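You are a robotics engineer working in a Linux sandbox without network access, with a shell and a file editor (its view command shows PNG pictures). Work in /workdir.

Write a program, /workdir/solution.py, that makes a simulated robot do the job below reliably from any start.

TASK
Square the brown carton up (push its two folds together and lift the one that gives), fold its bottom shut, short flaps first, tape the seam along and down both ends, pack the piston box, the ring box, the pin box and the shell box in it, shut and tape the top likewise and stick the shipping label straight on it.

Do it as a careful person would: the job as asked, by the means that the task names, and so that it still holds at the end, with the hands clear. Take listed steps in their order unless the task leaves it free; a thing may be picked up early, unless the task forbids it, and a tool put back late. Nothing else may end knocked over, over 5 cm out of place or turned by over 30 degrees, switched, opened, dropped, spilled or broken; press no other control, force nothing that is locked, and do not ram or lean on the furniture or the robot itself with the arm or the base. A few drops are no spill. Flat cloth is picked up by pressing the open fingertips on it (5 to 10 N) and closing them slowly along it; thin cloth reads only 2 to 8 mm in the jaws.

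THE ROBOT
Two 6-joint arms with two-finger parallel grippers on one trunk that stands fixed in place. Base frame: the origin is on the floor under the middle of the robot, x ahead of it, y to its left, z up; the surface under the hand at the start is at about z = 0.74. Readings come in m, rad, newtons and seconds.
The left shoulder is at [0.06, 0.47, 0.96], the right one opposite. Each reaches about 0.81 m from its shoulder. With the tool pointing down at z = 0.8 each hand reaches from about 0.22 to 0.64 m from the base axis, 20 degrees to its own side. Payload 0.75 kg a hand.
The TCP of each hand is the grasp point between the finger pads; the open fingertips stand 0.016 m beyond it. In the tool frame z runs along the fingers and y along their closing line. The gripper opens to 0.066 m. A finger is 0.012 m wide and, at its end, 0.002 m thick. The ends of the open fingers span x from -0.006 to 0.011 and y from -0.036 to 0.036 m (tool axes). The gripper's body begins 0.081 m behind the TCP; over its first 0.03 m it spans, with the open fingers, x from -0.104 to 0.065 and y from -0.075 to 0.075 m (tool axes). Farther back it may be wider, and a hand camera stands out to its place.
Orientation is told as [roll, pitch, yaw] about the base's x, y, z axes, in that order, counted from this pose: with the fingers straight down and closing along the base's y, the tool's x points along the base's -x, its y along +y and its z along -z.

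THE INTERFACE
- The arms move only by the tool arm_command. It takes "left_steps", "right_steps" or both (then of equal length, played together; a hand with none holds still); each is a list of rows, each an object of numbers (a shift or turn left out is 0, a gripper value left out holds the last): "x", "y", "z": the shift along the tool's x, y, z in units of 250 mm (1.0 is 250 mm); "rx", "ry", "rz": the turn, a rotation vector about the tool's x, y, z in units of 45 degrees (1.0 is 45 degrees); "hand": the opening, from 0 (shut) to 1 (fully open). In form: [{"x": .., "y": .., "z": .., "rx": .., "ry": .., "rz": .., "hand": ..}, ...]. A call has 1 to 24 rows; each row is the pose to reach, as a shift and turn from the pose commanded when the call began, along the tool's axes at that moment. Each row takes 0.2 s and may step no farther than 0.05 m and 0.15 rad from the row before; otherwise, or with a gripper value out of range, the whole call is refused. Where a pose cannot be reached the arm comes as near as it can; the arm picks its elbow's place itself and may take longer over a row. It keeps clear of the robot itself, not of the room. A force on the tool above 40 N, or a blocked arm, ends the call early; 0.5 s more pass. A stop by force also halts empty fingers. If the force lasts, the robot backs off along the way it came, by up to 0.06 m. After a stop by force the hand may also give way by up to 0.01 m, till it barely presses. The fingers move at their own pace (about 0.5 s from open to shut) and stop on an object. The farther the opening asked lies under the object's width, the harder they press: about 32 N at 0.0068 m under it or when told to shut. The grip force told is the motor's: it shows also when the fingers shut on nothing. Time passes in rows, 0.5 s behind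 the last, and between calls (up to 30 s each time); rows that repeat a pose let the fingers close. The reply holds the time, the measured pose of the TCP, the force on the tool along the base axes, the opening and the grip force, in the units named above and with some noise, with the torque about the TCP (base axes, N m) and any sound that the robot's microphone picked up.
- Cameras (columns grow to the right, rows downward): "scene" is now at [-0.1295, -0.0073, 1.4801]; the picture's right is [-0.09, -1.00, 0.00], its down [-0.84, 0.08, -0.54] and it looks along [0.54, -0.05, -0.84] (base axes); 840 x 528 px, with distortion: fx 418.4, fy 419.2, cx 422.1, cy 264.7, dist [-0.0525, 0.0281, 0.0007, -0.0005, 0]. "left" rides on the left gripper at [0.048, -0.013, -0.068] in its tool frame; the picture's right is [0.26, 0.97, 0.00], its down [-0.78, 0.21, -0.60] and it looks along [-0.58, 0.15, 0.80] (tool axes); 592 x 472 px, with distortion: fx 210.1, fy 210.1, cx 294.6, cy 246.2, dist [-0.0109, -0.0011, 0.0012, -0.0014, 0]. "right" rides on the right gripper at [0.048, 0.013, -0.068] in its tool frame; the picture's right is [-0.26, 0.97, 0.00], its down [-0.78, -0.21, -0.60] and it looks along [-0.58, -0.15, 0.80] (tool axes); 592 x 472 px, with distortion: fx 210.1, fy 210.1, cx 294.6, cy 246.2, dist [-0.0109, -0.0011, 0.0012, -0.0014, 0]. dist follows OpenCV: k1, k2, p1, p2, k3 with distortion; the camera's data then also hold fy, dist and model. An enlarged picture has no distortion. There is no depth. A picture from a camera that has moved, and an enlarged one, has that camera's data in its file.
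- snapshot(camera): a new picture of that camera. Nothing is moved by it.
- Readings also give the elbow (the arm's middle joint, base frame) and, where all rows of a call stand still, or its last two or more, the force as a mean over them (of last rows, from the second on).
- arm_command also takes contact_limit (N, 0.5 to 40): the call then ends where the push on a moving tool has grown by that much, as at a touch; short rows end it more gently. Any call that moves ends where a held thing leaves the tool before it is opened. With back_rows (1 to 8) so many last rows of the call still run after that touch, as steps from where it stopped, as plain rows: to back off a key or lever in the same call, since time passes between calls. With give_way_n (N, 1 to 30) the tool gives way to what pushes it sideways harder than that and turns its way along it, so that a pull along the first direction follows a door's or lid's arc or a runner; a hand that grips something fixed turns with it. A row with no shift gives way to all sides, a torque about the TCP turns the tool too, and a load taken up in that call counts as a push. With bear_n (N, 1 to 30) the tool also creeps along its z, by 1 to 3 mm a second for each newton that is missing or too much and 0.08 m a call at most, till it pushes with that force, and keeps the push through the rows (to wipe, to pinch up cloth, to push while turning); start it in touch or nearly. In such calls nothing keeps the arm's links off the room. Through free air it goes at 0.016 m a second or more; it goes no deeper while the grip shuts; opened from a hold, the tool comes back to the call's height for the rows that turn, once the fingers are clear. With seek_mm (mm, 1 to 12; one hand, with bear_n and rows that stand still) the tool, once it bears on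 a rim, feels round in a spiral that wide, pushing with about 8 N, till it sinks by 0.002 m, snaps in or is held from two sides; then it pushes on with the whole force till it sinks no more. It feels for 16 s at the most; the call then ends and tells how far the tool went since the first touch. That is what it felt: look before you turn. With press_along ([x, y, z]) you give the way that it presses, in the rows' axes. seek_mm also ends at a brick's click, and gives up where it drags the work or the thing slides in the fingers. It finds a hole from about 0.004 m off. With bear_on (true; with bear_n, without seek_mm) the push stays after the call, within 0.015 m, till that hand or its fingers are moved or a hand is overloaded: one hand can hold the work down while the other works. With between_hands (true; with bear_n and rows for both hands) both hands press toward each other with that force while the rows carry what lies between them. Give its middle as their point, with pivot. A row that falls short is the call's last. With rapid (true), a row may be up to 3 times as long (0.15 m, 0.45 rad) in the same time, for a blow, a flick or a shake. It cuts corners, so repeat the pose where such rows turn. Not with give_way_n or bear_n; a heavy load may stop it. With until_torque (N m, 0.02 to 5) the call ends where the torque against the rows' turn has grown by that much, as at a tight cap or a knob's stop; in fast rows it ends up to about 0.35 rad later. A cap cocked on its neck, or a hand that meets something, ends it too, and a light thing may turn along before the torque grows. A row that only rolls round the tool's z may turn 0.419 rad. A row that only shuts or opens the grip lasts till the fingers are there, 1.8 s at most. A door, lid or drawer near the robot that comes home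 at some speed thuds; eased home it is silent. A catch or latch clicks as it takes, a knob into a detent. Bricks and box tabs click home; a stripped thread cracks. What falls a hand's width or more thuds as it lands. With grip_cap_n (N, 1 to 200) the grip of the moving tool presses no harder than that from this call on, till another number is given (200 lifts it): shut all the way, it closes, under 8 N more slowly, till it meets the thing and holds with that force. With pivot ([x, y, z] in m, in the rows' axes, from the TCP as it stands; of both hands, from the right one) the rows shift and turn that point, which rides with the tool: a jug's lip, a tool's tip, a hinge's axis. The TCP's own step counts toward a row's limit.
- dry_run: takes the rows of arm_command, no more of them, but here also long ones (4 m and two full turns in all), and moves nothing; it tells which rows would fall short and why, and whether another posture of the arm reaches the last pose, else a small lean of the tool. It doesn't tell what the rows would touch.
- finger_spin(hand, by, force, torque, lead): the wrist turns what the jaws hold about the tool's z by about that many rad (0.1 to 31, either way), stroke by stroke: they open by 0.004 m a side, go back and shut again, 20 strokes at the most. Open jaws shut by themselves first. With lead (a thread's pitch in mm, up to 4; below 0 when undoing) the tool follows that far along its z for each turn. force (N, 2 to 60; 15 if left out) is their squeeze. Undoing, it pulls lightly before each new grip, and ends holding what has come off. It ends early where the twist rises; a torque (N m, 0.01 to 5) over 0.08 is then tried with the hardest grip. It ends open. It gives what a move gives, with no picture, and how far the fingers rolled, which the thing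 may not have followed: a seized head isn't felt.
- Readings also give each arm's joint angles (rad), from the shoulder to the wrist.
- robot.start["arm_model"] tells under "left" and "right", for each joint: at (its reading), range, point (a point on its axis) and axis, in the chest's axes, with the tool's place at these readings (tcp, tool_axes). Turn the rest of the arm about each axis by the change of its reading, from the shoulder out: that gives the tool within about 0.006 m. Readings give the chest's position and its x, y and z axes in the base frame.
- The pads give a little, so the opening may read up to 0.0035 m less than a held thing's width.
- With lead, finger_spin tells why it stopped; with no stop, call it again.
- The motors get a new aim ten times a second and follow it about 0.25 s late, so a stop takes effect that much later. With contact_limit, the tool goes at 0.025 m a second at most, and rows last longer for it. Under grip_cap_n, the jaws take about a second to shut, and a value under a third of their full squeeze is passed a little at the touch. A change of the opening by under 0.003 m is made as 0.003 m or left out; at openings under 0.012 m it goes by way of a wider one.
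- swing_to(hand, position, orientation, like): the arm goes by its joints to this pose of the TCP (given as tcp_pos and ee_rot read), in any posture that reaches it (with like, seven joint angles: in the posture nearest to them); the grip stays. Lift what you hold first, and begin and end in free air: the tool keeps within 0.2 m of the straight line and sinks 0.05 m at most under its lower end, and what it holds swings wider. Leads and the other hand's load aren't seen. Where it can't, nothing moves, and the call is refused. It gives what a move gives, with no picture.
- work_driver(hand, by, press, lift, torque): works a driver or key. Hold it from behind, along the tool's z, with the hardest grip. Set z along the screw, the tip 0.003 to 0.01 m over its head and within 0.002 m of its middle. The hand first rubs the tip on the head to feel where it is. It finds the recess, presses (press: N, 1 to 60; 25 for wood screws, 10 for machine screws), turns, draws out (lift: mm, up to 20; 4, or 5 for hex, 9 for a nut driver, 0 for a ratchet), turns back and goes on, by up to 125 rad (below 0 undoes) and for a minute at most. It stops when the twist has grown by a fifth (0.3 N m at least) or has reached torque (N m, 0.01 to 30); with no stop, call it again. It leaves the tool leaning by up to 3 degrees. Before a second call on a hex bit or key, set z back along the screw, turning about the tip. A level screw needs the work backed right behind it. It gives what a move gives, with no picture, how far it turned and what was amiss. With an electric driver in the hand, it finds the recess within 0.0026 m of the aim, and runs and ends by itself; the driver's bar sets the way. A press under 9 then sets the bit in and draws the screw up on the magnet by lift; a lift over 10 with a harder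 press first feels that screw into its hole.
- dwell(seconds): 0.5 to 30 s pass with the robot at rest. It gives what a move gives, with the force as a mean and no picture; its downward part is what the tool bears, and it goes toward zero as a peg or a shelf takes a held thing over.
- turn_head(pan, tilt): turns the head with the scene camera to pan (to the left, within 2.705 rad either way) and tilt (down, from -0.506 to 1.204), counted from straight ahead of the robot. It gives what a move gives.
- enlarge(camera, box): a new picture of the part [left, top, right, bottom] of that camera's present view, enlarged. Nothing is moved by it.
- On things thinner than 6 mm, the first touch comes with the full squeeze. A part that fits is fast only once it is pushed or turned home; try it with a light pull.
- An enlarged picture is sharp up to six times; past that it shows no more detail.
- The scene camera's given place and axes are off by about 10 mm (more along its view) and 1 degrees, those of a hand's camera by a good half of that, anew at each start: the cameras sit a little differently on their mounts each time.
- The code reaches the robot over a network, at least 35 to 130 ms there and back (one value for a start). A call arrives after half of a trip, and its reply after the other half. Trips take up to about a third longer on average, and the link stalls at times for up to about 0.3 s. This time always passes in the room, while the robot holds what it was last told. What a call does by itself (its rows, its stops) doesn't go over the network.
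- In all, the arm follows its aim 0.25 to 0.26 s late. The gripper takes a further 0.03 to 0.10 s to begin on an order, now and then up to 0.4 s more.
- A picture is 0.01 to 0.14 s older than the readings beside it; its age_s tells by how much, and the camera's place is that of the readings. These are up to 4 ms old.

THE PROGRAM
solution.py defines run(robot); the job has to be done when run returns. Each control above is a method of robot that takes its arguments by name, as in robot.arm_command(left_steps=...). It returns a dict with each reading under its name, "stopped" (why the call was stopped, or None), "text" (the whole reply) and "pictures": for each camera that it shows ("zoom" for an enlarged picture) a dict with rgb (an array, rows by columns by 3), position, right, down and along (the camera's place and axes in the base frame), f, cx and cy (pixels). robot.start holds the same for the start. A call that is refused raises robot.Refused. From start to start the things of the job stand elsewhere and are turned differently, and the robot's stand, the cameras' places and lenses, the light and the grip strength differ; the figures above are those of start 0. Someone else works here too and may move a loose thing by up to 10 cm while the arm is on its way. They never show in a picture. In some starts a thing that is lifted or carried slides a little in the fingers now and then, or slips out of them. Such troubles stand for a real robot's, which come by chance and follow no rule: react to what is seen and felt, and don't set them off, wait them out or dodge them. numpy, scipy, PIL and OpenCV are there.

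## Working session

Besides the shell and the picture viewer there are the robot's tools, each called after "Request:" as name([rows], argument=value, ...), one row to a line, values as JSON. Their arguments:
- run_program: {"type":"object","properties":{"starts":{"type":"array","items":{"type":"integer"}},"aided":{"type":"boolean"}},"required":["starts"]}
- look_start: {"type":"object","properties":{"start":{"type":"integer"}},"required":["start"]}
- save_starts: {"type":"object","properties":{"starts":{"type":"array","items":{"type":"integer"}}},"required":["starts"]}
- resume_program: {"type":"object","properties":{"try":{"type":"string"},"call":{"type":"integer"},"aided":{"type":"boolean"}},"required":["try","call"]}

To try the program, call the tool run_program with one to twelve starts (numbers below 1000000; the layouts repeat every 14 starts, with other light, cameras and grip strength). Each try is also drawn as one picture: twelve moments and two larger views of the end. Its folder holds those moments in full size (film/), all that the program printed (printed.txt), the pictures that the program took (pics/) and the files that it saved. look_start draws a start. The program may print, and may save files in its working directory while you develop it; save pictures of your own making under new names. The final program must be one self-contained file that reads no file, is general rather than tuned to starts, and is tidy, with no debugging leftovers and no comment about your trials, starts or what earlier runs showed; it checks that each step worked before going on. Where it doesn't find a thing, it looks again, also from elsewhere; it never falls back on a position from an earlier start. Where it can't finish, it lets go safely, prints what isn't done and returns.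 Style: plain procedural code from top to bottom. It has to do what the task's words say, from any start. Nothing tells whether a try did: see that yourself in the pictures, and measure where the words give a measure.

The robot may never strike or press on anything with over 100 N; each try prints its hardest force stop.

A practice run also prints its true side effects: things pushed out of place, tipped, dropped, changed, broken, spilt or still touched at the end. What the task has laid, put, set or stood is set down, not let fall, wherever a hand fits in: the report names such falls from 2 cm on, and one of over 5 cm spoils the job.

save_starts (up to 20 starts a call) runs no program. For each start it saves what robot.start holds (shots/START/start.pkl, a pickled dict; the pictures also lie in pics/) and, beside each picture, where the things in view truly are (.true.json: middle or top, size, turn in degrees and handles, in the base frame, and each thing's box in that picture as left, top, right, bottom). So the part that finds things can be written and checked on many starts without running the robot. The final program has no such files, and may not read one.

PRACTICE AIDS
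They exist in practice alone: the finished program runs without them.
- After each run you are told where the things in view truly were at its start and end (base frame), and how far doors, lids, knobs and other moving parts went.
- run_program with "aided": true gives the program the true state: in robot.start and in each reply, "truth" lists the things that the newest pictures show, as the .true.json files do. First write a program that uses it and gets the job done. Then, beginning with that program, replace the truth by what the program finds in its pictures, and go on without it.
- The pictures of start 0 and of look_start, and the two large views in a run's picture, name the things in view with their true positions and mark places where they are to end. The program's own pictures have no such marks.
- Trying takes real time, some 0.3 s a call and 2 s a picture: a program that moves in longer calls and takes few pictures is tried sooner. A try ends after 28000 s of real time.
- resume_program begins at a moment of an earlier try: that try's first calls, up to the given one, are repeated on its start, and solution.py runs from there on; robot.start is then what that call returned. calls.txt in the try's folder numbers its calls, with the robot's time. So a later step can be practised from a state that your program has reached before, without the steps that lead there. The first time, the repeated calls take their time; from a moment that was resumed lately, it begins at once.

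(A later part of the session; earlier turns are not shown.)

```bash
cd /workdir && cat src/b_vision.py
```

```text
# ---------------------------------------------------------------- seeing

def tints(rgb, camera):
    """Red and blue against green, and brightness, as logarithms counted from the colour of the green mat."""
    c = np.log(cv2.GaussianBlur(rgb.astype(np.float32), (0, 0), 0.6) + 8)
    t = np.dstack([c[..., 0] - c[..., 1], c[..., 2] - c[..., 1], c[..., 1]])
    mat = (np.abs(t[..., 0] + 0.17) < 0.09) & (np.abs(t[..., 1] + 0.1) < 0.12) & (t[..., 2] > 4.2)
    if mat.mean() > 0.03:
        S['mat tint'][camera] = np.median(t[mat], axis=0)
    return (t - S['mat tint'].get(camera, (-0.17, -0.1, 4.9))).transpose(2, 0, 1)


def digest(picture, camera):
    """A picture's lens, its camera's true pose and its masks of colours."""
    left, _, right = np.linalg.svd(np.c_[picture['right'], picture['down'], picture['along']])
    given = pose(picture['position'], left @ right)
    arm = measured(camera) @ inv(forward(camera, read_joints(camera))) if camera in HANDS else np.eye(4)
    red, blue, light = tints(picture['rgb'], camera)
    pale = (np.abs(red - 0.17) < 0.12) & (np.abs(blue - 0.09) < 0.14) & (light > -0.2)
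    return dict(
        camera=camera, pose=arm @ given @ S['mount'][camera], dist=np.array(picture.get('dist', np.zeros(5)), float),
        K=np.array([[picture['f'], 0, picture['cx']], [0, picture.get('fy', picture['f']), picture['cy']], [0, 0, 1.0]]),
        light=light, foreign=np.maximum(np.hypot(red, blue) / 0.44, np.maximum(-light / 1.1, light / 0.9)),
        mat=(np.abs(red) < 0.08) & (np.abs(blue) < 0.08) & (light > -0.55) & (light < 0.45),
        brown=(red > 0.27) & (red < 0.5) & (blue < np.where(light < -0.8, -0.03, -0.1)) & (blue > -0.42) & (light > -1.9),
        orange=(red > 0.44) & (red < 0.85) & (blue < -0.42) & (light > -1.0),
        yellow=(red > 0.1) & (red < 0.44) & (blue < -0.48) & (light > -0.4),
        warm=red - blue > 0.45, red=(red > 0.8) & (blue > -0.4), blue=(blue > 0.35) & (red < 0.05), green=(red < -0.16) & (blue < 0.05),
        pale=pale, white=pale & (light > 0.3), dark=light < -0.55)


def look(camera='scene'):
    return digest(call('snapshot', camera=camera)['pictures'][camera], camera)


def look_closely(view, point, radius):
    """An enlarged picture, from the view's camera, of what lies within the radius of a point."""
    centre = pixels(view, [point])[0]
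    half = vec(1.3, 1) * max(radius * view['K'][0, 0] / np.linalg.norm(point - view['pose'][:3, 3]), 40)
    box = np.clip([centre - half, centre + half], 0, np.subtract(view['mat'].shape[::-1], 1)).astype(int)
    if (box[1] - box[0]).min() < 20:
        return view
    return digest(call('enlarge', camera=view['camera'], box=box.ravel().tolist())['pictures']['zoom'], view['camera'])


def search(name, finder, *args):
    """Look for a thing with the head, then with the head turned, then from above with each hand."""
    found = finder(look(), *args)
    for pan in (0.35, -0.35):
        if found is None:
            call('turn_head', pan=pan, tilt=0.9)
            found = finder(look(), *args)
            call('turn_head', pan=0.0, tilt=0.8)
    for hand in HANDS:
        if found is None:
            goto({hand: [pose((0.5, -0.2 * SIDE[hand], 1.08), rot('y', -25) @ DOWN @ rot('z', 180))]})
            found = finder(look(hand), *args)
            park(hand)
    if found is None:
        raise Trouble('the %s is not in sight' % name)
    return found


def pixels(view, points):
    local = apply(inv(view['pose']), points)
    local[:, 2] = np.maximum(local[:, 2], 0.3 * np.linalg.norm(local[:, :2], axis=1) + 1e-6)
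    return cv2.projectPoints(local, np.zeros(3), np.zeros(3), view['K'], view['dist'])[0][:, 0]


def rays(view, uv):
    """Unit directions, in the camera's axes, through these pixels."""
    if not len(uv):
        return np.zeros((0, 3))
    flat = cv2.undistortPoints(np.array(uv, float).reshape(-1, 1, 2), view['K'], view['dist'])[:, 0]
    return np.c_[flat, np.ones(len(flat))] / np.sqrt(1 + (flat ** 2).sum(1))[:, None]


def on_level(view, uv, height):
    """Where these pixels lie if they show something at this height over the table."""
    way, eye = rays(view, uv) @ view['pose'][:3, :3].T, view['pose'][:3, 3]
    return eye + way * ((TABLE + height - eye[2]) / np.minimum(way[:, 2], -0.01))[:, None]


def grown(mask, n):
    return cv2.dilate(mask.astype(np.uint8), np.ones((2 * n + 1, 2 * n + 1), np.uint8)) > 0


def shrunk(mask, n):
    return ~grown(~mask, n)


def coords(mask):
    return np.argwhere(mask)[:, ::-1]


def blobs(mask, least=20):
    """The connected parts of a mask, largest first."""
    _, labels, stats, _ = cv2.connectedComponentsWithStats(mask.astype(np.uint8))
    areas = stats[1:, cv2.CC_STAT_AREA]
    return [labels == i + 1 for i in np.argsort(-areas)[:12] if areas[i] >= least]


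def outline(view, mask, count=250):
    """Rays to the border between the mat and the thing that the mask shows."""
    n = 3 if view['K'][0, 0] < 500 else 5
    wanted = grown(shrunk(view['mat'], 1), n + 1) & grown(mask, n)
    level, points = view['foreign'] - 0.5, []
    for a, b, way in ((level[:, :-1], level[:, 1:], (1, 0)), (level[:-1], level[1:], (0, 1))):
        i, j = np.nonzero((a * b < 0) & wanted[:a.shape[0], :a.shape[1]])
        points.append(np.c_[j, i] + np.outer(a[i, j] / (a[i, j] - b[i, j]), way))
    points = np.vstack(points)
    return rays(view, points[::len(points) // count + 1])


def skyline(view, mask, count=60):
    """Rays to the border between the thing that the mask shows and something white behind it."""
    points = coords(grown(mask, 1) & ~mask & grown(shrunk(view['white'] & ~grown(mask, 2), 1), 4))
    return rays(view, points[::max(6, len(points) // count + 1)])


def rim(view, mask, near, count=250):
    """Rays to a mask's border within an area, except where the black fingers or the picture's edge cut it off."""
    hidden = grown(shrunk(view['dark'] & ~mask, 2), 5)
    hidden[:3], hidden[-3:], hidden[:, :3], hidden[:, -3:] = True, True, True, True
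    points = coords(mask & ~shrunk(mask, 1) & near & ~hidden)
    return rays(view, points[::len(points) // count + 1])


def plugged(mask):
    """The mask without its holes."""
    borders = cv2.findContours(mask.astype(np.uint8), cv2.RETR_EXTERNAL, cv2.CHAIN_APPROX_SIMPLE)[0]
    return cv2.drawContours(np.zeros(mask.shape, np.uint8), borders, -1, 1, -1) > 0


def filled(mask):
    hull = cv2.convexHull(coords(mask).astype(np.int32))
    return cv2.fillConvexPoly(np.zeros(mask.shape, np.uint8), hull, 1) > 0


def area_of(view, mask, place):
    return mask.sum() * (np.linalg.norm(place - view['pose'][:3, 3]) / view['K'][0, 0]) ** 2


def block(T, low, high):
    return apply(T, list(itertools.product(*zip(low, high))))


def disc(T, centre, radius, width):
    return apply(T, [(centre[0] + radius * cos(a), centre[1] + radius * sin(a), z)
                     for a in range(0, 360, 15) for z in (-width / 2, width / 2)])


def drawn(view, parts):
    """The mask that these convex parts would fill in a picture."""
    mask = np.zeros(view['mat'].shape, np.uint8)
    for part in parts:
        cv2.fillConvexPoly(mask, cv2.convexHull(np.clip(pixels(view, part), -5000, 5000).round().astype(np.int32)), 1)
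    return mask > 0


def agreement(view, mask, parts):
    """How well the parts cover the mask and nothing of the mat or of white things beside it, from 0 to 1."""
    model = drawn(view, parts)
    hit = (model & mask).sum()
    return hit / max(1, hit + (mask & ~model).sum() + (model & (view['mat'] | view['white'] & ~mask)).sum())


def nearest_edges(directions, parts):
    """For each ray, the two corners of the nearest edge in the outline of convex parts given in the camera's axes."""
    facing = axes(np.vstack(parts).mean(0), x=(1, 0, 0))
    least, pairs, first = np.full(len(directions), np.inf), np.zeros((len(directions), 2), int), 0
    for part in parts:
        flat = part @ facing
        a = cv2.convexHull((flat[:, :2] / flat[:, 2:]).astype(np.float32), returnPoints=False)[:, 0]
        b = np.roll(a, -1)
        normals = np.cross(part[b], part[a])
        outside = directions @ (normals / (np.linalg.norm(normals, axis=1)[:, None] + 1e-12)).T
        better = outside.max(1) < least
        least[better] = outside.max(1)[better]
        pairs[better] = first + np.c_[a, b][outside.argmax(1)[better]]
        first += len(part)
    return pairs


def fit(outlines, model, start, spread, reach=0.03):
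    """Fit a model's numbers to outlines. model(numbers) gives convex parts and a camera pose for each outline.

    Returns the numbers and the share of the outlines' points that lie on the model's outline."""
    start, spread = np.array(start, float), np.array(spread, float)

    def misses(x, pairs):
        parts, cameras = model(start + x * spread)
        corners, found = np.vstack(parts), []
        for directions, T, pair in zip(outlines, cameras, pairs):
            local = apply(inv(T), corners)
            normals = np.cross(local[pair[:, 1]], local[pair[:, 0]])
            found.append((normals * directions).sum(1) / (np.linalg.norm(normals, axis=1) + 1e-12)
                         * np.linalg.norm(local.mean(0)))
        return np.concatenate(found)

    x = np.zeros(len(start))
    for scale in np.geomspace(reach, 0.001, 4 + int(2.5 * np.log(reach / 0.001))):
        parts, cameras = model(start + x * spread)
        pairs = [nearest_edges(directions, [apply(inv(T), part) for part in parts])
                 for directions, T in zip(outlines, cameras)]
        miss = misses(x, pairs)
        weight = 1 / (1 + (miss / scale / 2) ** 2) / max(0.003, scale)
        slope = np.array([(misses(x + d, pairs) - miss) * weight / 1e-3 for d in 1e-3 * np.eye(len(x))]).T
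        x -= np.linalg.solve(slope.T @ slope + np.eye(len(x)), slope.T @ (miss * weight) + x)
    return start + x * spread, np.mean(np.abs(misses(x, pairs)) < 0.0025)


def best_fit(view, mask, model, starts, spread, reach=0.02):
    """Fit parts to one picture from several starts. Returns the best numbers and their quality from 0 to 1."""
    directions = np.vstack([outline(view, mask), skyline(view, mask)])
    if len(directions) < 25:
        return None, 0.0
    best = (None, 0.0)
    for start in starts:
        numbers, share = fit([directions], lambda x: (model(x), [view['pose']]), start, spread, reach)
        quality = share * agreement(view, mask, model(numbers))
        if quality > best[1]:
            best = (numbers, quality)
        if quality > 0.8:
            break
    return best


def centred(view, mask, model, start, height):
    """The start numbers, shifted in x and y so that the model's silhouette has the mask's middle."""
    start = np.array(start, float)
    middle = on_level(view, [coords(mask).mean(0)], height)[0]
    start[:2] += (middle - np.vstack(model(start)).mean(0))[:2]
    own = coords(drawn(view, model(start)))
    if len(own):
        start[:2] += (middle - on_level(view, [own.mean(0)], height)[0])[:2]
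    return start


def on_mat(point):
    """How far inside the border of the bench's mat a point lies."""
    return cv2.pointPolygonTest(S['mat'], (float(point[0]), float(point[1])), True)


# ---------------------------------------------------------------- the things

LENGTH, WIDTH, CARD, FLAP = 0.21, 0.15, 0.0037, 0.0762
LONG_WALL, SHORT_WALL = 0.101, 0.094
ON_FLAPS, ON_BOTTOM = LONG_WALL + FLAP, LONG_WALL + CARD
BOXES = {'piston box': ('blue', (0.054, 0.054, 0.052)), 'ring box': ('red', (0.056, 0.056, 0.020)),
         'pin box': ('green', (0.056, 0.028, 0.024)), 'shell box': ('yellow', (0.050, 0.040, 0.028))}
BOX_LABEL = (0.72, 0.88)
ROLLER = vec(0.235, -0.0335, 0)
ROLL, ROLL_RADIUS, GUN_HEIGHT = vec(0.125, 0.0245, 0), 0.055, 0.029
LYING_SPREAD = (0.03, 0.03, 0.0005, 0.002, 0.002, 0.2)
LABEL_SIZE, FEEDER_HEIGHT = (0.114, 0.076), 0.075


def carton_parts(T, shear=90, upper=(0, 0, 0, 0), lower=(0, 0, 0, 0)):
    """Walls and flaps of the carton. T is the middle of the tube, z along it; the flaps' angles count inward."""
    side = WIDTH * vec(cos(shear), sin(shear), 0)
    hinges = [vec(x * LENGTH / 2, 0, 0) + y * side / 2 for x, y in ((-1, -1), (1, -1), (1, 1), (-1, 1))]
    parts = []
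    for k in range(4):
        length, half = ((LENGTH, LONG_WALL / 2), (WIDTH, SHORT_WALL / 2))[k % 2]
        wall = T @ pose(hinges[k], axes((0, 0, 1), x=hinges[(k + 1) % 4] - hinges[k]))
        parts.append(block(wall, (-0.001, -CARD, -half), (length + 0.001, 0, half)))
        for way, angle in ((1, upper[k]), (-1, lower[k])):
            hinge = wall @ pose((0, 0, way * half), rot('x', -way * angle))
            parts.append(block(hinge, (0.0027, -CARD, 0), (length - 0.0027, 0, way * FLAP)))
    return parts


def lying(x, y, yaw, shear):
    """The middle of the tube when it lies on the long wall whose middle is at x, y."""
    return spot(x, y, yaw, CARD) @ pose(R=rot('x', 90)) @ pose(WIDTH / 2 * vec(cos(shear), sin(shear), 0))


def flat_parts(x):
    return carton_parts(lying(*x[:3], 2), 2)


def carton_mask(view):
    """The largest patch of card over the mat, with the tape on it, or None."""
    brown, either = shrunk(view['brown'], 1), shrunk(view['brown'] | view['orange'], 1)
    for patch in blobs(grown(either, 4), 1500):
        cards = blobs(patch & brown, patch.sum() // 40)
        if cards:
            mask = plugged(filled(np.any(cards, axis=0)) & either) & ~view['mat']
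            middle = on_level(view, [coords(mask).mean(0)], 0.05)[0]
            if on_mat(middle) > 0 and area_of(view, mask, middle) > 0.012:
                return mask
    return None


def carton_view(view):
    """An enlarged picture of the carton and its mask in that, or None."""
    mask = carton_mask(view)
    if mask is not None:
        view = look_closely(view, on_level(view, [coords(mask).mean(0)], 0.05)[0], 0.24)
        mask = carton_mask(view)
    return view, mask


def find_flat(view):
    """Where the flat carton lies: x, y and yaw of its lowest wall. The slits show which way round it is."""
    view, mask = carton_view(view)
    if mask is None:
        return None
    corners = cv2.boxPoints(cv2.minAreaRect(on_level(view, coords(mask)[::7], 0.01)[:, :2].astype(np.float32)))
    yaw = heading(max(corners[1] - corners[0], corners[2] - corners[1], key=np.linalg.norm))
    best = (0.0, None)
    for turn in (yaw, yaw + 180):
        x, quality = best_fit(view, mask, flat_parts, [centred(view, mask, flat_parts, (0, 0, wrap(turn)), 0.01)],
                              (0.05, 0.05, 10))
        if quality > 0.6:
            slits = drawn(view, [block(spot(*x), (0.042, s * 0.06, 0.012), (0.048, s * 0.12, 0.012)) for s in (-1, 1)])
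            score = quality + (slits & view['dark']).sum() / max(1, slits.sum())
            if score > best[0]:
                best = (score, x)
    return best[1]


def find_lying(view):
    """Where the opened tube lies: x, y and yaw of its lowest wall, and the angle of its corners."""
    view, mask = carton_view(view)
    if mask is None:
        return None

    def model(x):
        return carton_parts(lying(*x), x[3])

    starts = [centred(view, mask, model, (0, 0, yaw, shear), 0.05) for yaw in (-90, -60, -120) for shear in (85, 45)]
    x, quality = best_fit(view, mask, model, starts, (0.05, 0.05, 15, 25), 0.04)
    return x if quality > 0.6 else None


def find_standing(view, H, C, guesses):
    """The standing carton's frame, the angles of its upper flaps and that of its corners, from guesses at them."""
    view, mask = carton_view(view)
    if mask is None:
        return None

    def model(x):
        return carton_parts(spot(*x[:3], H - LONG_WALL / 2), x[3], x[4:], [0 if H == ON_FLAPS else 90] * 4)

    starts = [np.r_[C[:2, 3], heading(C[:3, 0]), 90, flaps] for flaps in guesses]
    starts = starts[:1] + [centred(view, mask, model, start + turn * np.eye(8)[2], H / 2)
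                           for turn in (0, 30, -30, 60, -60, 90) for start in starts]
    x, quality = best_fit(view, mask, model, starts, (0.05, 0.05, 15, 10, 12, 8, 12, 8), 0.03)
    return (spot(*x[:3]), x[4:], x[3]) if quality > 0.55 else None


def box_patches(view, name):
    """Patches of this box's colour with the white labels on them, and their places."""
    colour, size = BOXES[name]
    pixel = (view['pose'][2, 3] - TABLE) / view['K'][0, 0]
    join = int(0.004 / pixel) + 1
    labels = cv2.connectedComponents(view['white'].astype(np.uint8))[1]
    for patch in blobs(grown(view[colour], join)):
        white = np.isin(labels, labels[patch & view['white']])
        if white.any():
            mask = filled(patch & view[colour] | white) & ~view['mat']
            place = on_level(view, [coords(mask).mean(0)], size[2] / 2)[0]
            if on_mat(place) > -0.03 and 0.0005 < area_of(view, mask, place) < 0.012:
                yield mask, place


def fit_box(view, name, around, radius):
    """The box near this place as a solid, whichever face it lies on, or None."""
    size = np.array(BOXES[name][1])
    for mask, place in box_patches(view, name):
        if np.linalg.norm((place - around)[:2]) < radius:
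            best = (0.35, None)
            for half in (size / 2, size[[0, 2, 1]] / 2, size[[1, 2, 0]] / 2):
                x, quality = best_fit(view, mask, lambda x: [block(spot(*x, half[2]), -half, half)],
                                      [(*place[:2], yaw) for yaw in range(0, 180, 30)], (0.03, 0.03, 60), 0.008)
                if quality > best[0] + (0.1 if best[1] else 0):
                    best = (quality, (spot(*x, half[2]), half))
                if best[0] > 0.7:
                    break
            if best[1]:
                return best[1]
    return None


def box_from_above(view, solid):
    """The pose of a box that is about where the solid is, from the label on its top; None if that isn't there."""
    B, half = solid
    face = drawn(view, [block(B, half * (-1, -1, 1), half)])
    if not (face & view['pale']).any():
        return None
    bright = view['pale'] & (view['light'] > np.percentile(view['light'][face & view['pale']], 80) - 0.45)
    label = max(blobs(grown(bright, 2) & grown(face, 25)), key=lambda patch: (patch & face).sum()) & bright
    centre, size, angle = cv2.minAreaRect(on_level(view, coords(label), 2 * half[2])[:, :2].astype(np.float32))
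    turn = wrap(angle - heading(B[:3, 0]), 180)
    share = np.sort((size if abs(turn) < 45 else size[::-1]) / (2 * half[:2]))
    if np.abs(share - BOX_LABEL).max() > 0.09:
        return None
    return pose((*centre, B[2, 3]), rot('z', wrap(turn, 90)) @ B[:3, :3])


def find_box(view, name):
    for _, place in box_patches(view, name):
        solid = fit_box(look_closely(view, place, 0.07), name, place, 0.04)
        if solid:
            return solid
    return None


def gun_parts(G):
    """The handle, the roll, the roller and the tape between the two."""
    strip = apply(G, [(x, y, z) for x, y in ((0.166, 0.061), (0.244, -0.0255), (0.243, -0.0265)) for z in (-0.024, 0.024)])
    return [block(G, (-0.06, -0.01, -0.015), (0.06, 0.01, 0.015)), disc(G, ROLL, ROLL_RADIUS, 0.048),
            disc(G, ROLLER, 0.012, 0.048), strip]


def gun_solids(G):
    return [(G, vec(0.06, 0.01, 0.015)), (G @ pose(ROLL), vec(0.055, 0.055, 0.026)),
            (G @ pose((0.21, -0.02, 0)), vec(0.04, 0.03, 0.026))]


def fit_gun(view, G, spread, reach=0.02):
    """The gun's pose from its outline in a picture, starting at G; None if they don't agree."""
    size = reach * view['K'][0, 0] / np.linalg.norm(apply(G, ROLL) - view['pose'][:3, 3])
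    solid = shrunk(grown(shrunk(view['warm'], 1), 3), 2)
    directions = rim(view, solid, grown(drawn(view, gun_parts(G)), int(size)))
    if len(directions) < 40:
        return None
    x, share = fit([directions], lambda x: (gun_parts(G @ nudge(x)), [view['pose']]), np.zeros(6), spread, reach)
    return G @ nudge(x) if share > 0.55 else None


def find_gun(view):
    """The pose of the tape gun that lies on the bench: first from its roll and its handle, then from its outline."""
    for patch in blobs(grown(shrunk(view['orange'], 1), 2), 100):
        place = on_level(view, [coords(patch).mean(0)], 0.04)[0]
        if on_mat(place) > 0 and area_of(view, patch, place) > 0.004:
            closer = look_closely(view, place, 0.19)
            rings = blobs(grown(shrunk(closer['orange'] | closer['red'], 10), 10) & closer['orange'], 300)
            roll = max(map(filled, rings), key=lambda ring: (ring & closer['red']).sum(), default=closer['red'])
            for handle in blobs(closer['red'] & ~grown(roll, 2), 300):
                centre, grasp = on_level(closer, [coords(roll).mean(0), coords(handle).mean(0)], GUN_HEIGHT)
                if abs(np.linalg.norm(centre - grasp) - np.linalg.norm(ROLL)) < 0.03:
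                    G = spot(*centre[:2], heading(centre - grasp) - heading(ROLL), GUN_HEIGHT) @ pose(-ROLL)
                    G = fit_gun(closer, G, LYING_SPREAD, 0.012)
                    if G is not None:
                        return G
    return None


def white_sheets(view):
    """White patches with their print filled in and without thin glints that touch them."""
    solid, n = plugged(view['white']), int(view['K'][0, 0] / 400) + 1
    return blobs(grown(shrunk(solid, n), n + 1) & solid, 150)


def label_at(view, height):
    """The pose of a white sheet of the label's size at this height, with x along it and away from the robot."""
    for patch in white_sheets(view):
        centre, size, angle = cv2.minAreaRect(on_level(view, coords(patch), height)[:, :2].astype(np.float32))
        if on_mat(centre) > 0 and np.abs(np.subtract(sorted(size)[::-1], LABEL_SIZE)).max() < 0.014:
            return spot(*centre, wrap(angle + 90 * (size[0] < size[1]), 180), height)
    return None


def find_label(view):
    """The pose of the label on its feeder."""
    L = label_at(view, FEEDER_HEIGHT)
    return None if L is None else label_at(look_closely(view, L[:3, 3], 0.1), FEEDER_HEIGHT)


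def hanging_parts(L, droop):
    """The label as it hangs in a curve from its -x end."""
    parts, T = [], L @ pose((-LABEL_SIZE[0] / 2, 0, 0))
    for bend in (0.7, 0.35, 0.15):
        T = T @ pose(R=rot('y', bend * droop))
        parts.append(block(T, (0, -LABEL_SIZE[1] / 2, 0), (LABEL_SIZE[0] / 3, LABEL_SIZE[1] / 2, 0.0002)))
        T = T @ pose((LABEL_SIZE[0] / 3, 0, 0))
    return parts


def fit_label(view, L, droop):
    """The pose of the label and how far it droops, from its outline and guesses at both; None if it isn't there."""
    near = grown(drawn(view, hanging_parts(L, droop)), 5)
    sheets = [sheet for sheet in white_sheets(view) if (sheet & near).sum() > 0.3 * near.sum()]
    if not sheets:
        return None
    directions = rim(view, sheets[0], sheets[0])
    x, share = fit([directions], lambda x: (hanging_parts(L @ nudge(x), x[6]), [view['pose']]), (0, 0, 0, 0, 0, 0, droop),
                   (0.01, 0.01, 0.0005, 0.01, 0.001, 0.2, 6), 0.015)
    return (L @ nudge(x), x[6]) if share > 0.7 else None


def feeder_solids(L):
    return [(L @ pose((0.026, 0, -FEEDER_HEIGHT / 2)), vec(0.06, 0.06, FEEDER_HEIGHT / 2)), (L, vec(0.057, 0.038, 0.002))]


# ---------------------------------------------------------------- calibration

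def viewpoints(hand, target, count):
    """Postures, as unlike as can be, from which the hand's camera looks at the target, in a short order."""
    options = []
    for bearing, tilt, roll, distance, wrist in itertools.product(
            range(0, 360, 45), (10, 30, 50), range(0, 360, 45), (0.19, 0.25), (1, -1)):
        R = rot('z', heading(target - shoulder(hand)) + bearing) @ rot('y', -tilt) @ DOWN @ rot('z', roll)
        T = pose(target - R[:, 2] * distance, R)
        q = solve(hand, T, wrist)
        if q is not None and np.abs(JOINT_RANGE - q[:, None]).min() > 0.2 and abs(q[4]) > 0.3 and T[2, 3] > 0.89 \
                and np.all(q > JOINT_RANGE[:, 0]) and np.all(q < JOINT_RANGE[:, 1]) and clearance([T], OPEN) > 0.04:
            options.append(q)
    if len(options) < count:
        raise Trouble('the carton lies too far from the %s arm' % hand)
    weighted, picked = np.array(options) * (3, 2, 2, 1, 1.5, 0.5), [0]
    while len(picked) < count:
        picked.append(np.linalg.norm(weighted[:, None] - weighted[picked], axis=2).min(1).argmax())
    order = [S['q'][hand]]
    while picked:
        nearest = min(picked, key=lambda i: np.abs(options[i] - order[-1]).max())
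        picked.remove(nearest)
        order.append(options[nearest])
    return order[1:]


def find_mat():
    view = look()
    points = on_level(view, coords(blobs(shrunk(view['mat'], 1))[0]), 0)
    S['mat'] = cv2.convexHull(points[:, :2].astype(np.float32))


def calibrate():
    """Find the joints' offsets and the cameras' true mounts from many views of the flat carton."""
    before = search('carton', find_flat)
    target = apply(spot(*before), (WIDTH / 2, 0, 0))
    shots = []
    for hand in HANDS:
        for q in viewpoints(hand, target, 8):
            swing({hand: route(hand, q)}, grips={hand: OPEN})
            call('dwell', seconds=0.5)
            view = look(hand)
            shots.append((hand, joints(hand), inv(measured(hand)) @ view['pose'],
                          outline(view, grown(shrunk(view['brown'], 2), 2))))
        park(hand)
    if np.abs((search('carton', find_flat) - before) / (0.003, 0.003, 0.7)).max() > 1:
        raise Trouble('the carton was moved')
    view, mask = carton_view(look())

    def model(x):
        arms = dict(zip(HANDS, x[9:].reshape(2, 12)))
        return flat_parts(x), [view['pose'] @ nudge(x[3:9])] + [
            forward(hand, q + arms[hand][:6]) @ mount @ nudge(arms[hand][6:]) for hand, q, mount, _ in shots]

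    spread = [0.05, 0.05, 10] + [0.012] * 3 + [0.017] * 3 + 2 * ([0.025] * 5 + [0.05] + [0.005] * 3 + [0.01] * 3)
    x, share = fit([outline(view, mask)] + [shot[3] for shot in shots], model,
                   np.r_[before, np.zeros(30)], spread, 0.05)
    if share < 0.7:
        raise Trouble('the views of the carton do not agree')
    S['mount']['scene'] = S['mount']['scene'] @ nudge(x[3:9])
    for hand, arm in zip(HANDS, x[9:].reshape(2, 12)):
        S['offset'][hand] = S['offset'][hand] + arm[:6]
        S['mount'][hand] = S['mount'][hand] @ nudge(arm[6:])
        S['q'][hand] = S['q'][hand] + arm[:6]
        S['aim'][hand] = forward(hand, S['q'][hand])
    find_mat()


def wake(robot):
    S.update(robot=robot, now=robot.start, heard='', sent={}, aim={}, q={}, load=dict.fromkeys(HANDS, NO_LOAD),
             way=dict.fromkeys(HANDS, np.zeros(6)), offset=dict.fromkeys(HANDS, np.zeros(6)),
             mount=dict.fromkeys(HANDS + ('scene',), np.eye(4)), things={}, held=None, dropped=set())
    S.update({'label hold': None, 'mat tint': {}})
    halted()
    call('turn_head', pan=0.0, tilt=0.8)
    for hand in HANDS:
        anchor(hand)
    park()
    find_mat()
```

```bash
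cd /workdir && cat src/c_paths.py src/e_tape.py
```

```text
# ---------------------------------------------------------------- the hands' paths
# C is the carton's frame on the table: x along it, toward the right hand's end. H is the height of its rim.

END = LENGTH / 2 + CARD
FOLDING = (10, 25, 40, 55, 70, 80, 90)
SPREADING = (14, -10, -35, -60, -85, -105, -125)


def tip_at(point, R):
    """The pose with the middle of the fingertips at this point."""
    return pose(point - R @ (0.004, 0, TIP), R)


def dragging_path(hand, A, B, tilt, roll):
    """Shut fingers come down on the flat carton at A, take it along to B and rise."""
    middle = blend(A, B, 0.5)
    point = apply(middle, (WIDTH / 2, 0, 0.009)) - (0, 0.1 * SIDE[hand], 0)
    T = tip_at(point, rot(vec(SIDE[hand], -0.8, 0), tilt) @ DOWN @ rot('z', roll * SIDE[hand]))
    path = [blend(A, B, t) @ inv(middle) @ T for t in np.linspace(0, 1, 7)]
    return [raised(path[0], 0.07)] + path + [raised(path[-1], 0.07)]


def opening_paths(F):
    """Both hands come down at the folds, push them together, and the right one raises its fold in an arc.

    Each path lists: above, down, five steps of pushing, six of raising, four of bending over, four of leaving."""
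    chisel = rot('y', -45) @ rot('z', 90) @ DOWN
    wedge = rot('y', 45) @ rot('z', 180) @ DOWN
    left = [(-0.014, 0.09), (-0.014, 0.0014)] + [(-0.002, 0.0014)] * 11 + [(-0.04, 0.005), (-0.1, 0.05)] + [(-0.12, 0.12)] * 6
    right = [(0.165, 0.09), (0.165, 0.0064)] + [(0.152, z) for z in (0.0064, 0.0064, 0.012, 0.022, 0.034)]
    arc = [(30, 0.138), (45, 0.14), (60, 0.14), (75, 0.14), (90, 0.14), (105, 0.14), (115, 0.13), (120, 0.13),
           (130, 0.13), (140, 0.13), (120, 0.14), (100, 0.14), (80, 0.16), (65, 0.2)]
    right += [(r * cos(a), 0.005 + r * sin(a)) for a, r in arc]
    return {'left': [F @ at_tip((x - LENGTH / 2, 0, z), chisel) for x, z in left],
            'right': [F @ at_tip((x + LENGTH / 2, 0, z), wedge) for x, z in right]}


def end_hold(hand, B, tilt, gap, roll):
    """Both fingertips at the hand's end wall. B is the middle of the walls, with y along the fingertips' line."""
    inward = vec(-SIDE[hand], 0, 0)
    R = rot('y', -SIDE[hand] * tilt) @ axes(inward, x=(0, 0, -1)) @ rot('z', roll)
    return B @ tip_at(-inward * (END + gap + 0.005 * abs(sin(tilt))), R)


def carry_path(hand, keys, roll):
    """Come down beside the end wall, hold it through the keys (pose, tilt), let go and rise."""
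    (first, tilt), (last, last_tilt) = keys[0], keys[-1]
    before, after = end_hold(hand, first, tilt, 0.028, roll), end_hold(hand, last, last_tilt, 0.028, roll)
    held = [end_hold(hand, B, angle, -0.002, roll) for B, angle in keys]
    return [raised(before, 0.07), before] + held + [after, raised(after, 0.07)]


def sliding(A, B, H):
    return [(raised(blend(A, B, t), H - 0.04), 64) for t in np.linspace(0, 1, 7)]


def standing_up(A, B):
    """From lying at A to standing at B on the flaps that point away from the robot."""
    keys = []
    for t in np.linspace(0, 1, 10):
        height = (ON_FLAPS - LONG_WALL / 2) * sin(90 * t) + (WIDTH / 2 + CARD) * cos(90 * t) + 0.015 * min(1, 4 * t)
        keys.append((raised(blend(A, B, t), height) @ pose(R=rot('x', 90 - 90 * t)) @ pose((0, 0.018, 0)), 35))
    return keys + [(raised(keys[-1][0], -0.016), 35)]


def turning_over(A, B, way):
    """From standing on the flaps at A, rolling over in the air, to standing on the bottom at B."""
    start, end = ON_FLAPS - LONG_WALL / 2, ON_BOTTOM - LONG_WALL / 2
    keys = [(raised(A, start), 35), (raised(B, start + 0.035), 35)]
    keys += [(raised(B, start + 0.035) @ pose(R=rot('x', way * a)), 35 * cos(a)) for a in range(15, 181, 15)]
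    return keys + [(raised(B, end + height) @ pose(R=rot('x', 180)), -35) for height in (0.02, -0.003)]


def straddle(hand, C, outside, z, roll):
    """The fingers across the hand's end wall, their middle so far outside of it."""
    s = SIDE[hand]
    R = rot('y', s * 10) @ axes((0, 0, -1), y=(1, 0, 0)) @ rot('z', roll)
    return C @ tip_at(vec(s * (LENGTH / 2 + outside), 0, z), R)


def short_flap_path(hand, C, H, roll):
    """The inner finger of the open hand lays the short flap over, then both fingers straddle flap and wall."""
    inner = [(0.035, 0.12), (0.035, 0.06), (0.01, 0.06), (-0.02, 0.055), (-0.043, 0.035), (-0.05, 0.012), (-0.047, -0.025),
             (-0.034, -0.042)]
    return [straddle(hand, C, u + OPEN / 2, H - 0.003 + z, roll) for u, z in inner]


def flap_point(side, H, angle, radius, outside):
    """A point beside the long flap on the side of +y (1) or -y (-1) that has turned inward by the angle."""
    return vec(0, side * (WIDTH / 2 - radius * sin(angle) + outside * cos(angle)),
               H + radius * cos(angle) + outside * sin(angle))


def from_side(side, slope, skew=0):
    """The tool pointing across the carton from that side, so many degrees downward and turned toward its +x."""
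    return rot('z', side * skew) @ axes((0, -side * cos(slope), -sin(slope)), x=(0, -side * sin(slope), cos(slope)))


def long_flap_path(hand, C, H, start, skew, roll):
    """Shut fingers come down outside the hand's long flap, get behind it and follow it round until it is flat."""
    side, path = -SIDE[hand], []
    steps = [(start, 0.09), (start, 0.06), (0.6 * start, 0.06), (0.2 * start, 0.06)] + [(a, 0.06 - a / 5000) for a in FOLDING]
    for angle, radius in steps:
        R = from_side(1, 35, skew) if hand == 'left' else from_side(-1, 55, skew * np.clip((70 - angle) / 110, 0, 1))
        path.append(C @ tip_at(flap_point(side, H, angle, radius, 0.008) - (0.02, 0, 0), R @ rot('z', roll)))
    return [shifted(path[0], C[:3, :3] @ (0, side * 0.01, 0.05))] + path


def presser(C, y, z, skew):
    """The left fingers, shut and lying low, with their tips at this place on top of the carton."""
    return C @ tip_at(vec(-0.02, y, z + 0.005), from_side(1, 27, skew))


def spreading_path(hand, C, H, side, roll):
    """A fingertip draws the long flap on that side outward and bends it down."""
    path = []
    for angle in SPREADING:
        R = rot('x', 8 * (side < 0)) @ rot('y', SIDE[hand] * 33) @ axes((0, 0, -1), y=(0, 1, 0)) @ rot('z', roll)
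        path.append(C @ tip_at(flap_point(side, H, angle, 0.06, -0.002), R))
    return [raised(path[0], 0.06)] + path


def gun_hold(droop):
    """The tool in the gun's frame: on the handle's front, the gun's nose hanging down by the angle."""
    return pose((0.038, 0, 0.002), rot('y', -droop) @ rot('z', 180) @ DOWN)


def rolling_gun(C, x, z, pitch, normal):
    """The gun's pose with its roller touching this place in the seam's plane, pointing along the pitch."""
    R = axes((0, -1, 0), x=(cos(pitch), 0, sin(pitch)))
    return C @ pose(vec(x + 0.012 * cos(normal), 0, z + 0.012 * sin(normal)) - R @ ROLLER, R)


def tape_course(H):
    """The roller's way over the carton in four legs: x, z, the gun's pitch, the face's normal and the push."""
    top = H + 0.002
    up = [(END + 0.022, H - 0.058, 220, 0, 0)] + [(END, H - z, 220, 0, 5.5) for z in (0.058, 0.04, 0.02, 0, -0.012, -0.024)]
    up += [(0.097, top, 240, 90, 2), (0.097, top, 265, 90, 9), (0.08, top, 270, 90, 11), (0.06, top, 270, 90, 11)]
    along = [(x, top, 275, 90, 12) for x in (0.03, -0.02, -0.06, -0.09)] + [(-0.1, top, 290, 90, 8), (-0.1, top, 305, 90, 2)]
    down = [(-END - 0.012, top, 320, 135, 0), (-END - 0.003, H - 0.008, 325, 180, 0), (-END, H - 0.01, 325, 180, 4)]
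    down += [(-END, H - z, 325, 180, 5.5) for z in (0.02, 0.04, 0.062 if H == ON_FLAPS else 0.052)]
    off = [(-END - 0.004, H - 0.046, 322, 180, 0), (-END - 0.012, H, 310, 180, 0), (-END - 0.012, H + 0.075, 290, 180, 0)]
    return up, along, down, off


# ---------------------------------------------------------------- shutting and taping

GUN_MASS, GUN_CENTRE, GUN_NOSE, DROOP = 0.48, vec(0.11, 0.01, 0), pose((0.245, -0.0335, -GUN_HEIGHT)), 45


def hold_seam(C, H, before, y, force):
    """Lift the left fingers, take them across the carton from one place to another, and keep them pressing there."""
    T = presser(C, y, H, S['skew'])
    advance({'left': [presser(C, before, H + 0.014, S['skew']), raised(T, 0.014), raised(T, 0.004),
                      pushing('left', T, vec(0, 0, -force))]}, 0.05)
    if measured('left')[2, 3] - T[2, 3] > 0.009:
        raise Trouble('the long flaps do not lie flat')


def fold_long_flaps(C, H):
    """Fold both long flaps down and leave the left fingers pressing on the seam."""
    start = min(*S['long flaps'], 0) - 15
    S['skew'] = choose(SKEWS, lambda skew: seam_margin(C, H, start, skew, obstacles()))
    paths = {'left': long_flap_path('left', C, H, start, S['skew'], 0),
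             'right': best_path('right', [long_flap_path('right', C, H, start, skew, roll)
                                          for skew in SKEWS for roll in ROLLS], 0)}
    goto({'left': paths['left'] + [presser(C, y, H, S['skew']) for y in (-0.016, 0.05)], 'right': paths['right']},
         dict.fromkeys(HANDS, 0))
    check_standing()
    advance({hand: paths[hand][1:5] for hand in HANDS}, 0.07)
    advance({hand: [pushing(hand, T, (4 + a / 12) * C[:3, :3] @ (0, SIDE[hand] * cos(a), -sin(a)))
                    for a, T in zip(FOLDING, paths[hand][5:])] for hand in HANDS}, 0.05)
    if measured('right')[2, 3] - paths['right'][-1][2, 3] > 0.008:
        raise Trouble('the long flaps are jammed')
    S['flaps'] = SHUT
    hold_seam(C, H, 0.033, -0.016, 12)
    advance({'right': [raised(paths['right'][-1], 0.01), shifted(paths['right'][-1], C[:3, :3] @ (0, -0.04, 0.08))]}, 0.1)
    park('right')
    see_standing()
    if min(S['long flaps']) < 75:
        raise Trouble('a long flap sprang open')


def lifting_arc(G, hold):
    """The hand's way from the lying gun until that stands on its nose and lies in the jaws as the hold has it."""
    droop = np.degrees(np.arctan2(hold[0, 2], -hold[2, 2]))
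    return [G @ GUN_NOSE @ pose(R=rot('y', a)) @ inv(GUN_NOSE) @ pose(hold[:3, 3], rot('y', droop - a) @ hold[:3, :3])
            for a in np.linspace(0, droop, 6)]


def gun_in_hand():
    return measured('right') @ inv(S['gun hold'])


def bear_gun(hold):
    S['gun hold'] = hold
    S['load']['right'] = (GUN_MASS, apply(inv(hold), GUN_CENTRE))


def check_gun():
    if not 0.012 < opening_of('right') < 0.027:
        lose('right', 'tape gun')


def carry_gun(q, solids):
    """Swing the held gun to a posture, by the way that keeps it farthest from the solids."""
    now = S['q']['right']
    points = apply(inv(S['gun hold']), np.vstack([corners(solid) for solid in gun_solids(np.eye(4))]))

    def room(postures):
        line = np.vstack([np.linspace(a, b, 12) for a, b in zip([now] + postures, postures)])
        swept = np.vstack([apply(forward('right', between), points) for between in line])
        return min([swept[:, 2].min() - TABLE] + [distance_to(swept, solid) for solid in solids]) / 0.04

    ways = [[q]] + [[np.r_[parking(a)[:5], b[5]], q] for a in (now, q) for b in (q, now)]
    ways += [[parking(now), parking(q), q]]
    stopped = swing({'right': choose(ways, room)}, 0.16)
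    check_gun()
    if stopped:
        raise Trouble('the tape gun met something on its way')


def take_gun():
    """Grip the handle lightly, raise it until the gun stands on its nose, then grip hard and lift."""
    G = see_gun()
    if 'tape gun' not in S['dropped']:
        S['gun home'] = G
    arc = lifting_arc(G, gun_hold(DROOP))
    goto({'right': [raised(arc[0], 0.12)] + arc + [raised(arc[-1], 0.12)]}, {'right': OPEN})
    G = fit_gun(look('right'), G, LYING_SPREAD, 0.01)
    if G is None:
        raise Trouble('the tape gun is no longer where it was')
    arc = lifting_arc(G, gun_hold(DROOP))
    advance({'right': [raised(arc[0], 0.05), arc[0]]}, 0.07)
    squeeze({'right': 0}, grip_cap_n=10)
    if not 0.012 < opening_of('right') < 0.027:
        squeeze({'right': OPEN}, grip_cap_n=200)
        raise Trouble('the grip missed the tape gun')
    S['load']['right'] = (0.3, np.zeros(3))
    move({'right': arc[1:]}, 0.07)
    squeeze({'right': 0}, grip_cap_n=200)
    bear_gun(gun_hold(DROOP))
    S['held'] = ('right', put_gun_back)
    move({'right': raised(arc[-1], 0.12)}, 0.1)
    check_gun()


def measure_gun():
    """See how the gun lies in the jaws."""
    view, hold = look_closely(look(), apply(gun_in_hand(), (0.09, 0, 0)), 0.19), S['gun hold']
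    for turn in (0, -10, 10, -20, 20):
        guess = measured('right') @ inv(pose(hold[:3, 3], rot('y', turn) @ hold[:3, :3]))
        G = fit_gun(view, guess, (0.008, 0.003, 0.008, 0.04, 0.2, 0.04), 0.025)
        if G is not None:
            return bear_gun(inv(G) @ measured('right'))
    raise Trouble('the tape gun does not lie right in the hand')


def rolling(C, x, z, pitch, normal, force):
    """The aim at which the roller presses on the carton, given that the gun yields a little in the jaws."""
    hold, G = S['gun hold'], rolling_gun(C, x, z, pitch, normal)
    push = -force * C[:3, :3] @ (cos(normal), 0, sin(normal))
    grasp, roller, centre = apply(G, [hold[:3, 3], ROLLER, GUN_CENTRE])
    torque = G[:3, 2] @ (np.cross(roller - grasp, -push) + np.cross(centre - grasp, (0, 0, -9.81 * GUN_MASS)))
    yielded = rot('z', -9 * np.sign(torque) * max(0, abs(torque) - 0.45))
    return pressing('right', G @ pose(hold[:3, 3], yielded @ hold[:3, :3]), push, roller)


def roll(C, leg, speed=0.04):
    """Lead the roller along one leg of its course. Returns what was heard."""
    S['heard'] = ''
    stopped = move({'right': [rolling(C, *step) for step in leg]}, speed, turn=0.3)
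    check_gun()
    if stopped:
        raise Trouble('the tape gun was stopped: %s' % stopped)
    return S['heard']


def hovering(C, H):
    return rolling_gun(C, 0.19, H + 0.03, 250, 0) @ S['gun hold']


def lay_tape(C, H):
    """Roll the tape up the far end, along the seam and down the near end, and cut it."""
    up, along, down, off = tape_course(H)
    solids = obstacles('gun') + [standing_solid(C, H)]
    course = [hovering(C, H)] + [rolling_gun(C, *step[:4]) @ S['gun hold'] for step in up + along + down + off]
    carry_gun(best_posture('right', course)[0], solids)
    measure_gun()
    roll(C, [(END + 0.032, *up[0][1:])], 0.08)
    roll(C, up)
    hold_seam(C, H, -0.016, 0.05, 20)
    roll(C, along)
    roll(C, down)
    roll(C, off)
    roll(C, [(0, H + 0.1, 275, 90, 0), (0.17, H + 0.1, 260, 90, 0)], 0.1)
    advance({'left': presser(C, 0.07, H + 0.06, S['skew'])}, 0.1)
    park('left')


def put_gun_back():
    """Stand the gun on its nose where it lay, lower the handle and let go."""
    G = S['gun home']
    arc = lifting_arc(G, S['gun hold'])[::-1]
    path = [raised(arc[0], 0.12)] + arc + [raised(arc[-1], 0.12)]
    carry_gun(best_posture('right', path)[0], obstacles('gun') + [standing_solid(S['carton'], ON_FLAPS)])
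    measure_gun()
    arc = lifting_arc(G, S['gun hold'])[::-1]
    move({'right': [raised(arc[0], 0.03), arc[0]]}, 0.07)
    S['load']['right'] = (0.3, np.zeros(3))
    squeeze({'right': 0}, grip_cap_n=10)
    move({'right': arc[1:]}, 0.06)
    S['load']['right'], S['held'] = NO_LOAD, None
    squeeze({'right': 0.05}, grip_cap_n=200)
    advance({'right': raised(arc[-1], 0.12)}, 0.1)
    park('right')


def tidy_gun():
    """Make sure that the gun lies where it belongs."""
    for _ in range(3):
        G, home = see_gun(), S['gun home']
        if np.linalg.norm(apply(G, ROLL) - apply(home, ROLL)) < 0.025 and G[:3, 0] @ home[:3, 0] > cos(12):
            S['dropped'].discard('tape gun')
            return
        S['dropped'].add('tape gun')
        take_gun()
        put_gun_back()
    raise Trouble('the tape gun does not come to lie at its place')


def taped_share(view, C, spots, half):
    """The share of these spots of the carton at which the picture shows tape rather than bare card."""
    patches = [drawn(view, [block(C @ pose(point), -half, half)]) for point in spots]
    return np.mean([(patch & view['orange']).sum() > (patch & view['brown'] & ~view['orange']).sum() for patch in patches])


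def seam_share(C, H):
    seam = [(x, 0, H + CARD) for x in np.linspace(-0.09, 0.09, 10)]
    return taped_share(look_closely(look(), apply(C, seam[4]), 0.13), C, seam, vec(0.008, 0.014, 0))


def well_taped():
    """Look at the seam from above and at each end with the hand on its side."""
    C, H = see_standing(), S['rim']
    if seam_share(C, H) < 1:
        return False
    paths = {hand: best_path(hand, [[raised(T, 0.08), T] for T in (
        end_hold(hand, raised(C, H), tilt, 0.065, roll) for tilt in (55, 70) for roll in ROLLS)]) for hand in HANDS}
    goto(paths, dict.fromkeys(HANDS, OPEN))
    advance({hand: paths[hand][1] for hand in HANDS}, 0.12)
    ends = [taped_share(look(hand), C, [(SIDE[hand] * END, 0, H - z) for z in (0.012, 0.025, 0.038)], vec(0, 0.014, 0.005))
            for hand in HANDS]
    advance({hand: paths[hand][0] for hand in HANDS}, 0.12)
    park()
    return min(ends) == 1


def shut_and_tape():
    """Fold the short flaps, then the long ones, and tape the seam."""
    if S['flaps'] != SHUT:
        fold_short_flaps()
    elif well_taped():
        return
    see_gun()
    see_label()
    if taping_margin(S['taping']) < 0.3:
        S['taping'] = taping_place()
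    fold_long_flaps(slide(S['taping']), S['rim'])
    take_gun()
    check_standing()
    lay_tape(S['carton'], S['rim'])
    put_gun_back()
    if not well_taped():
        raise Trouble('the tape does not run all along the seam and down both ends')
```

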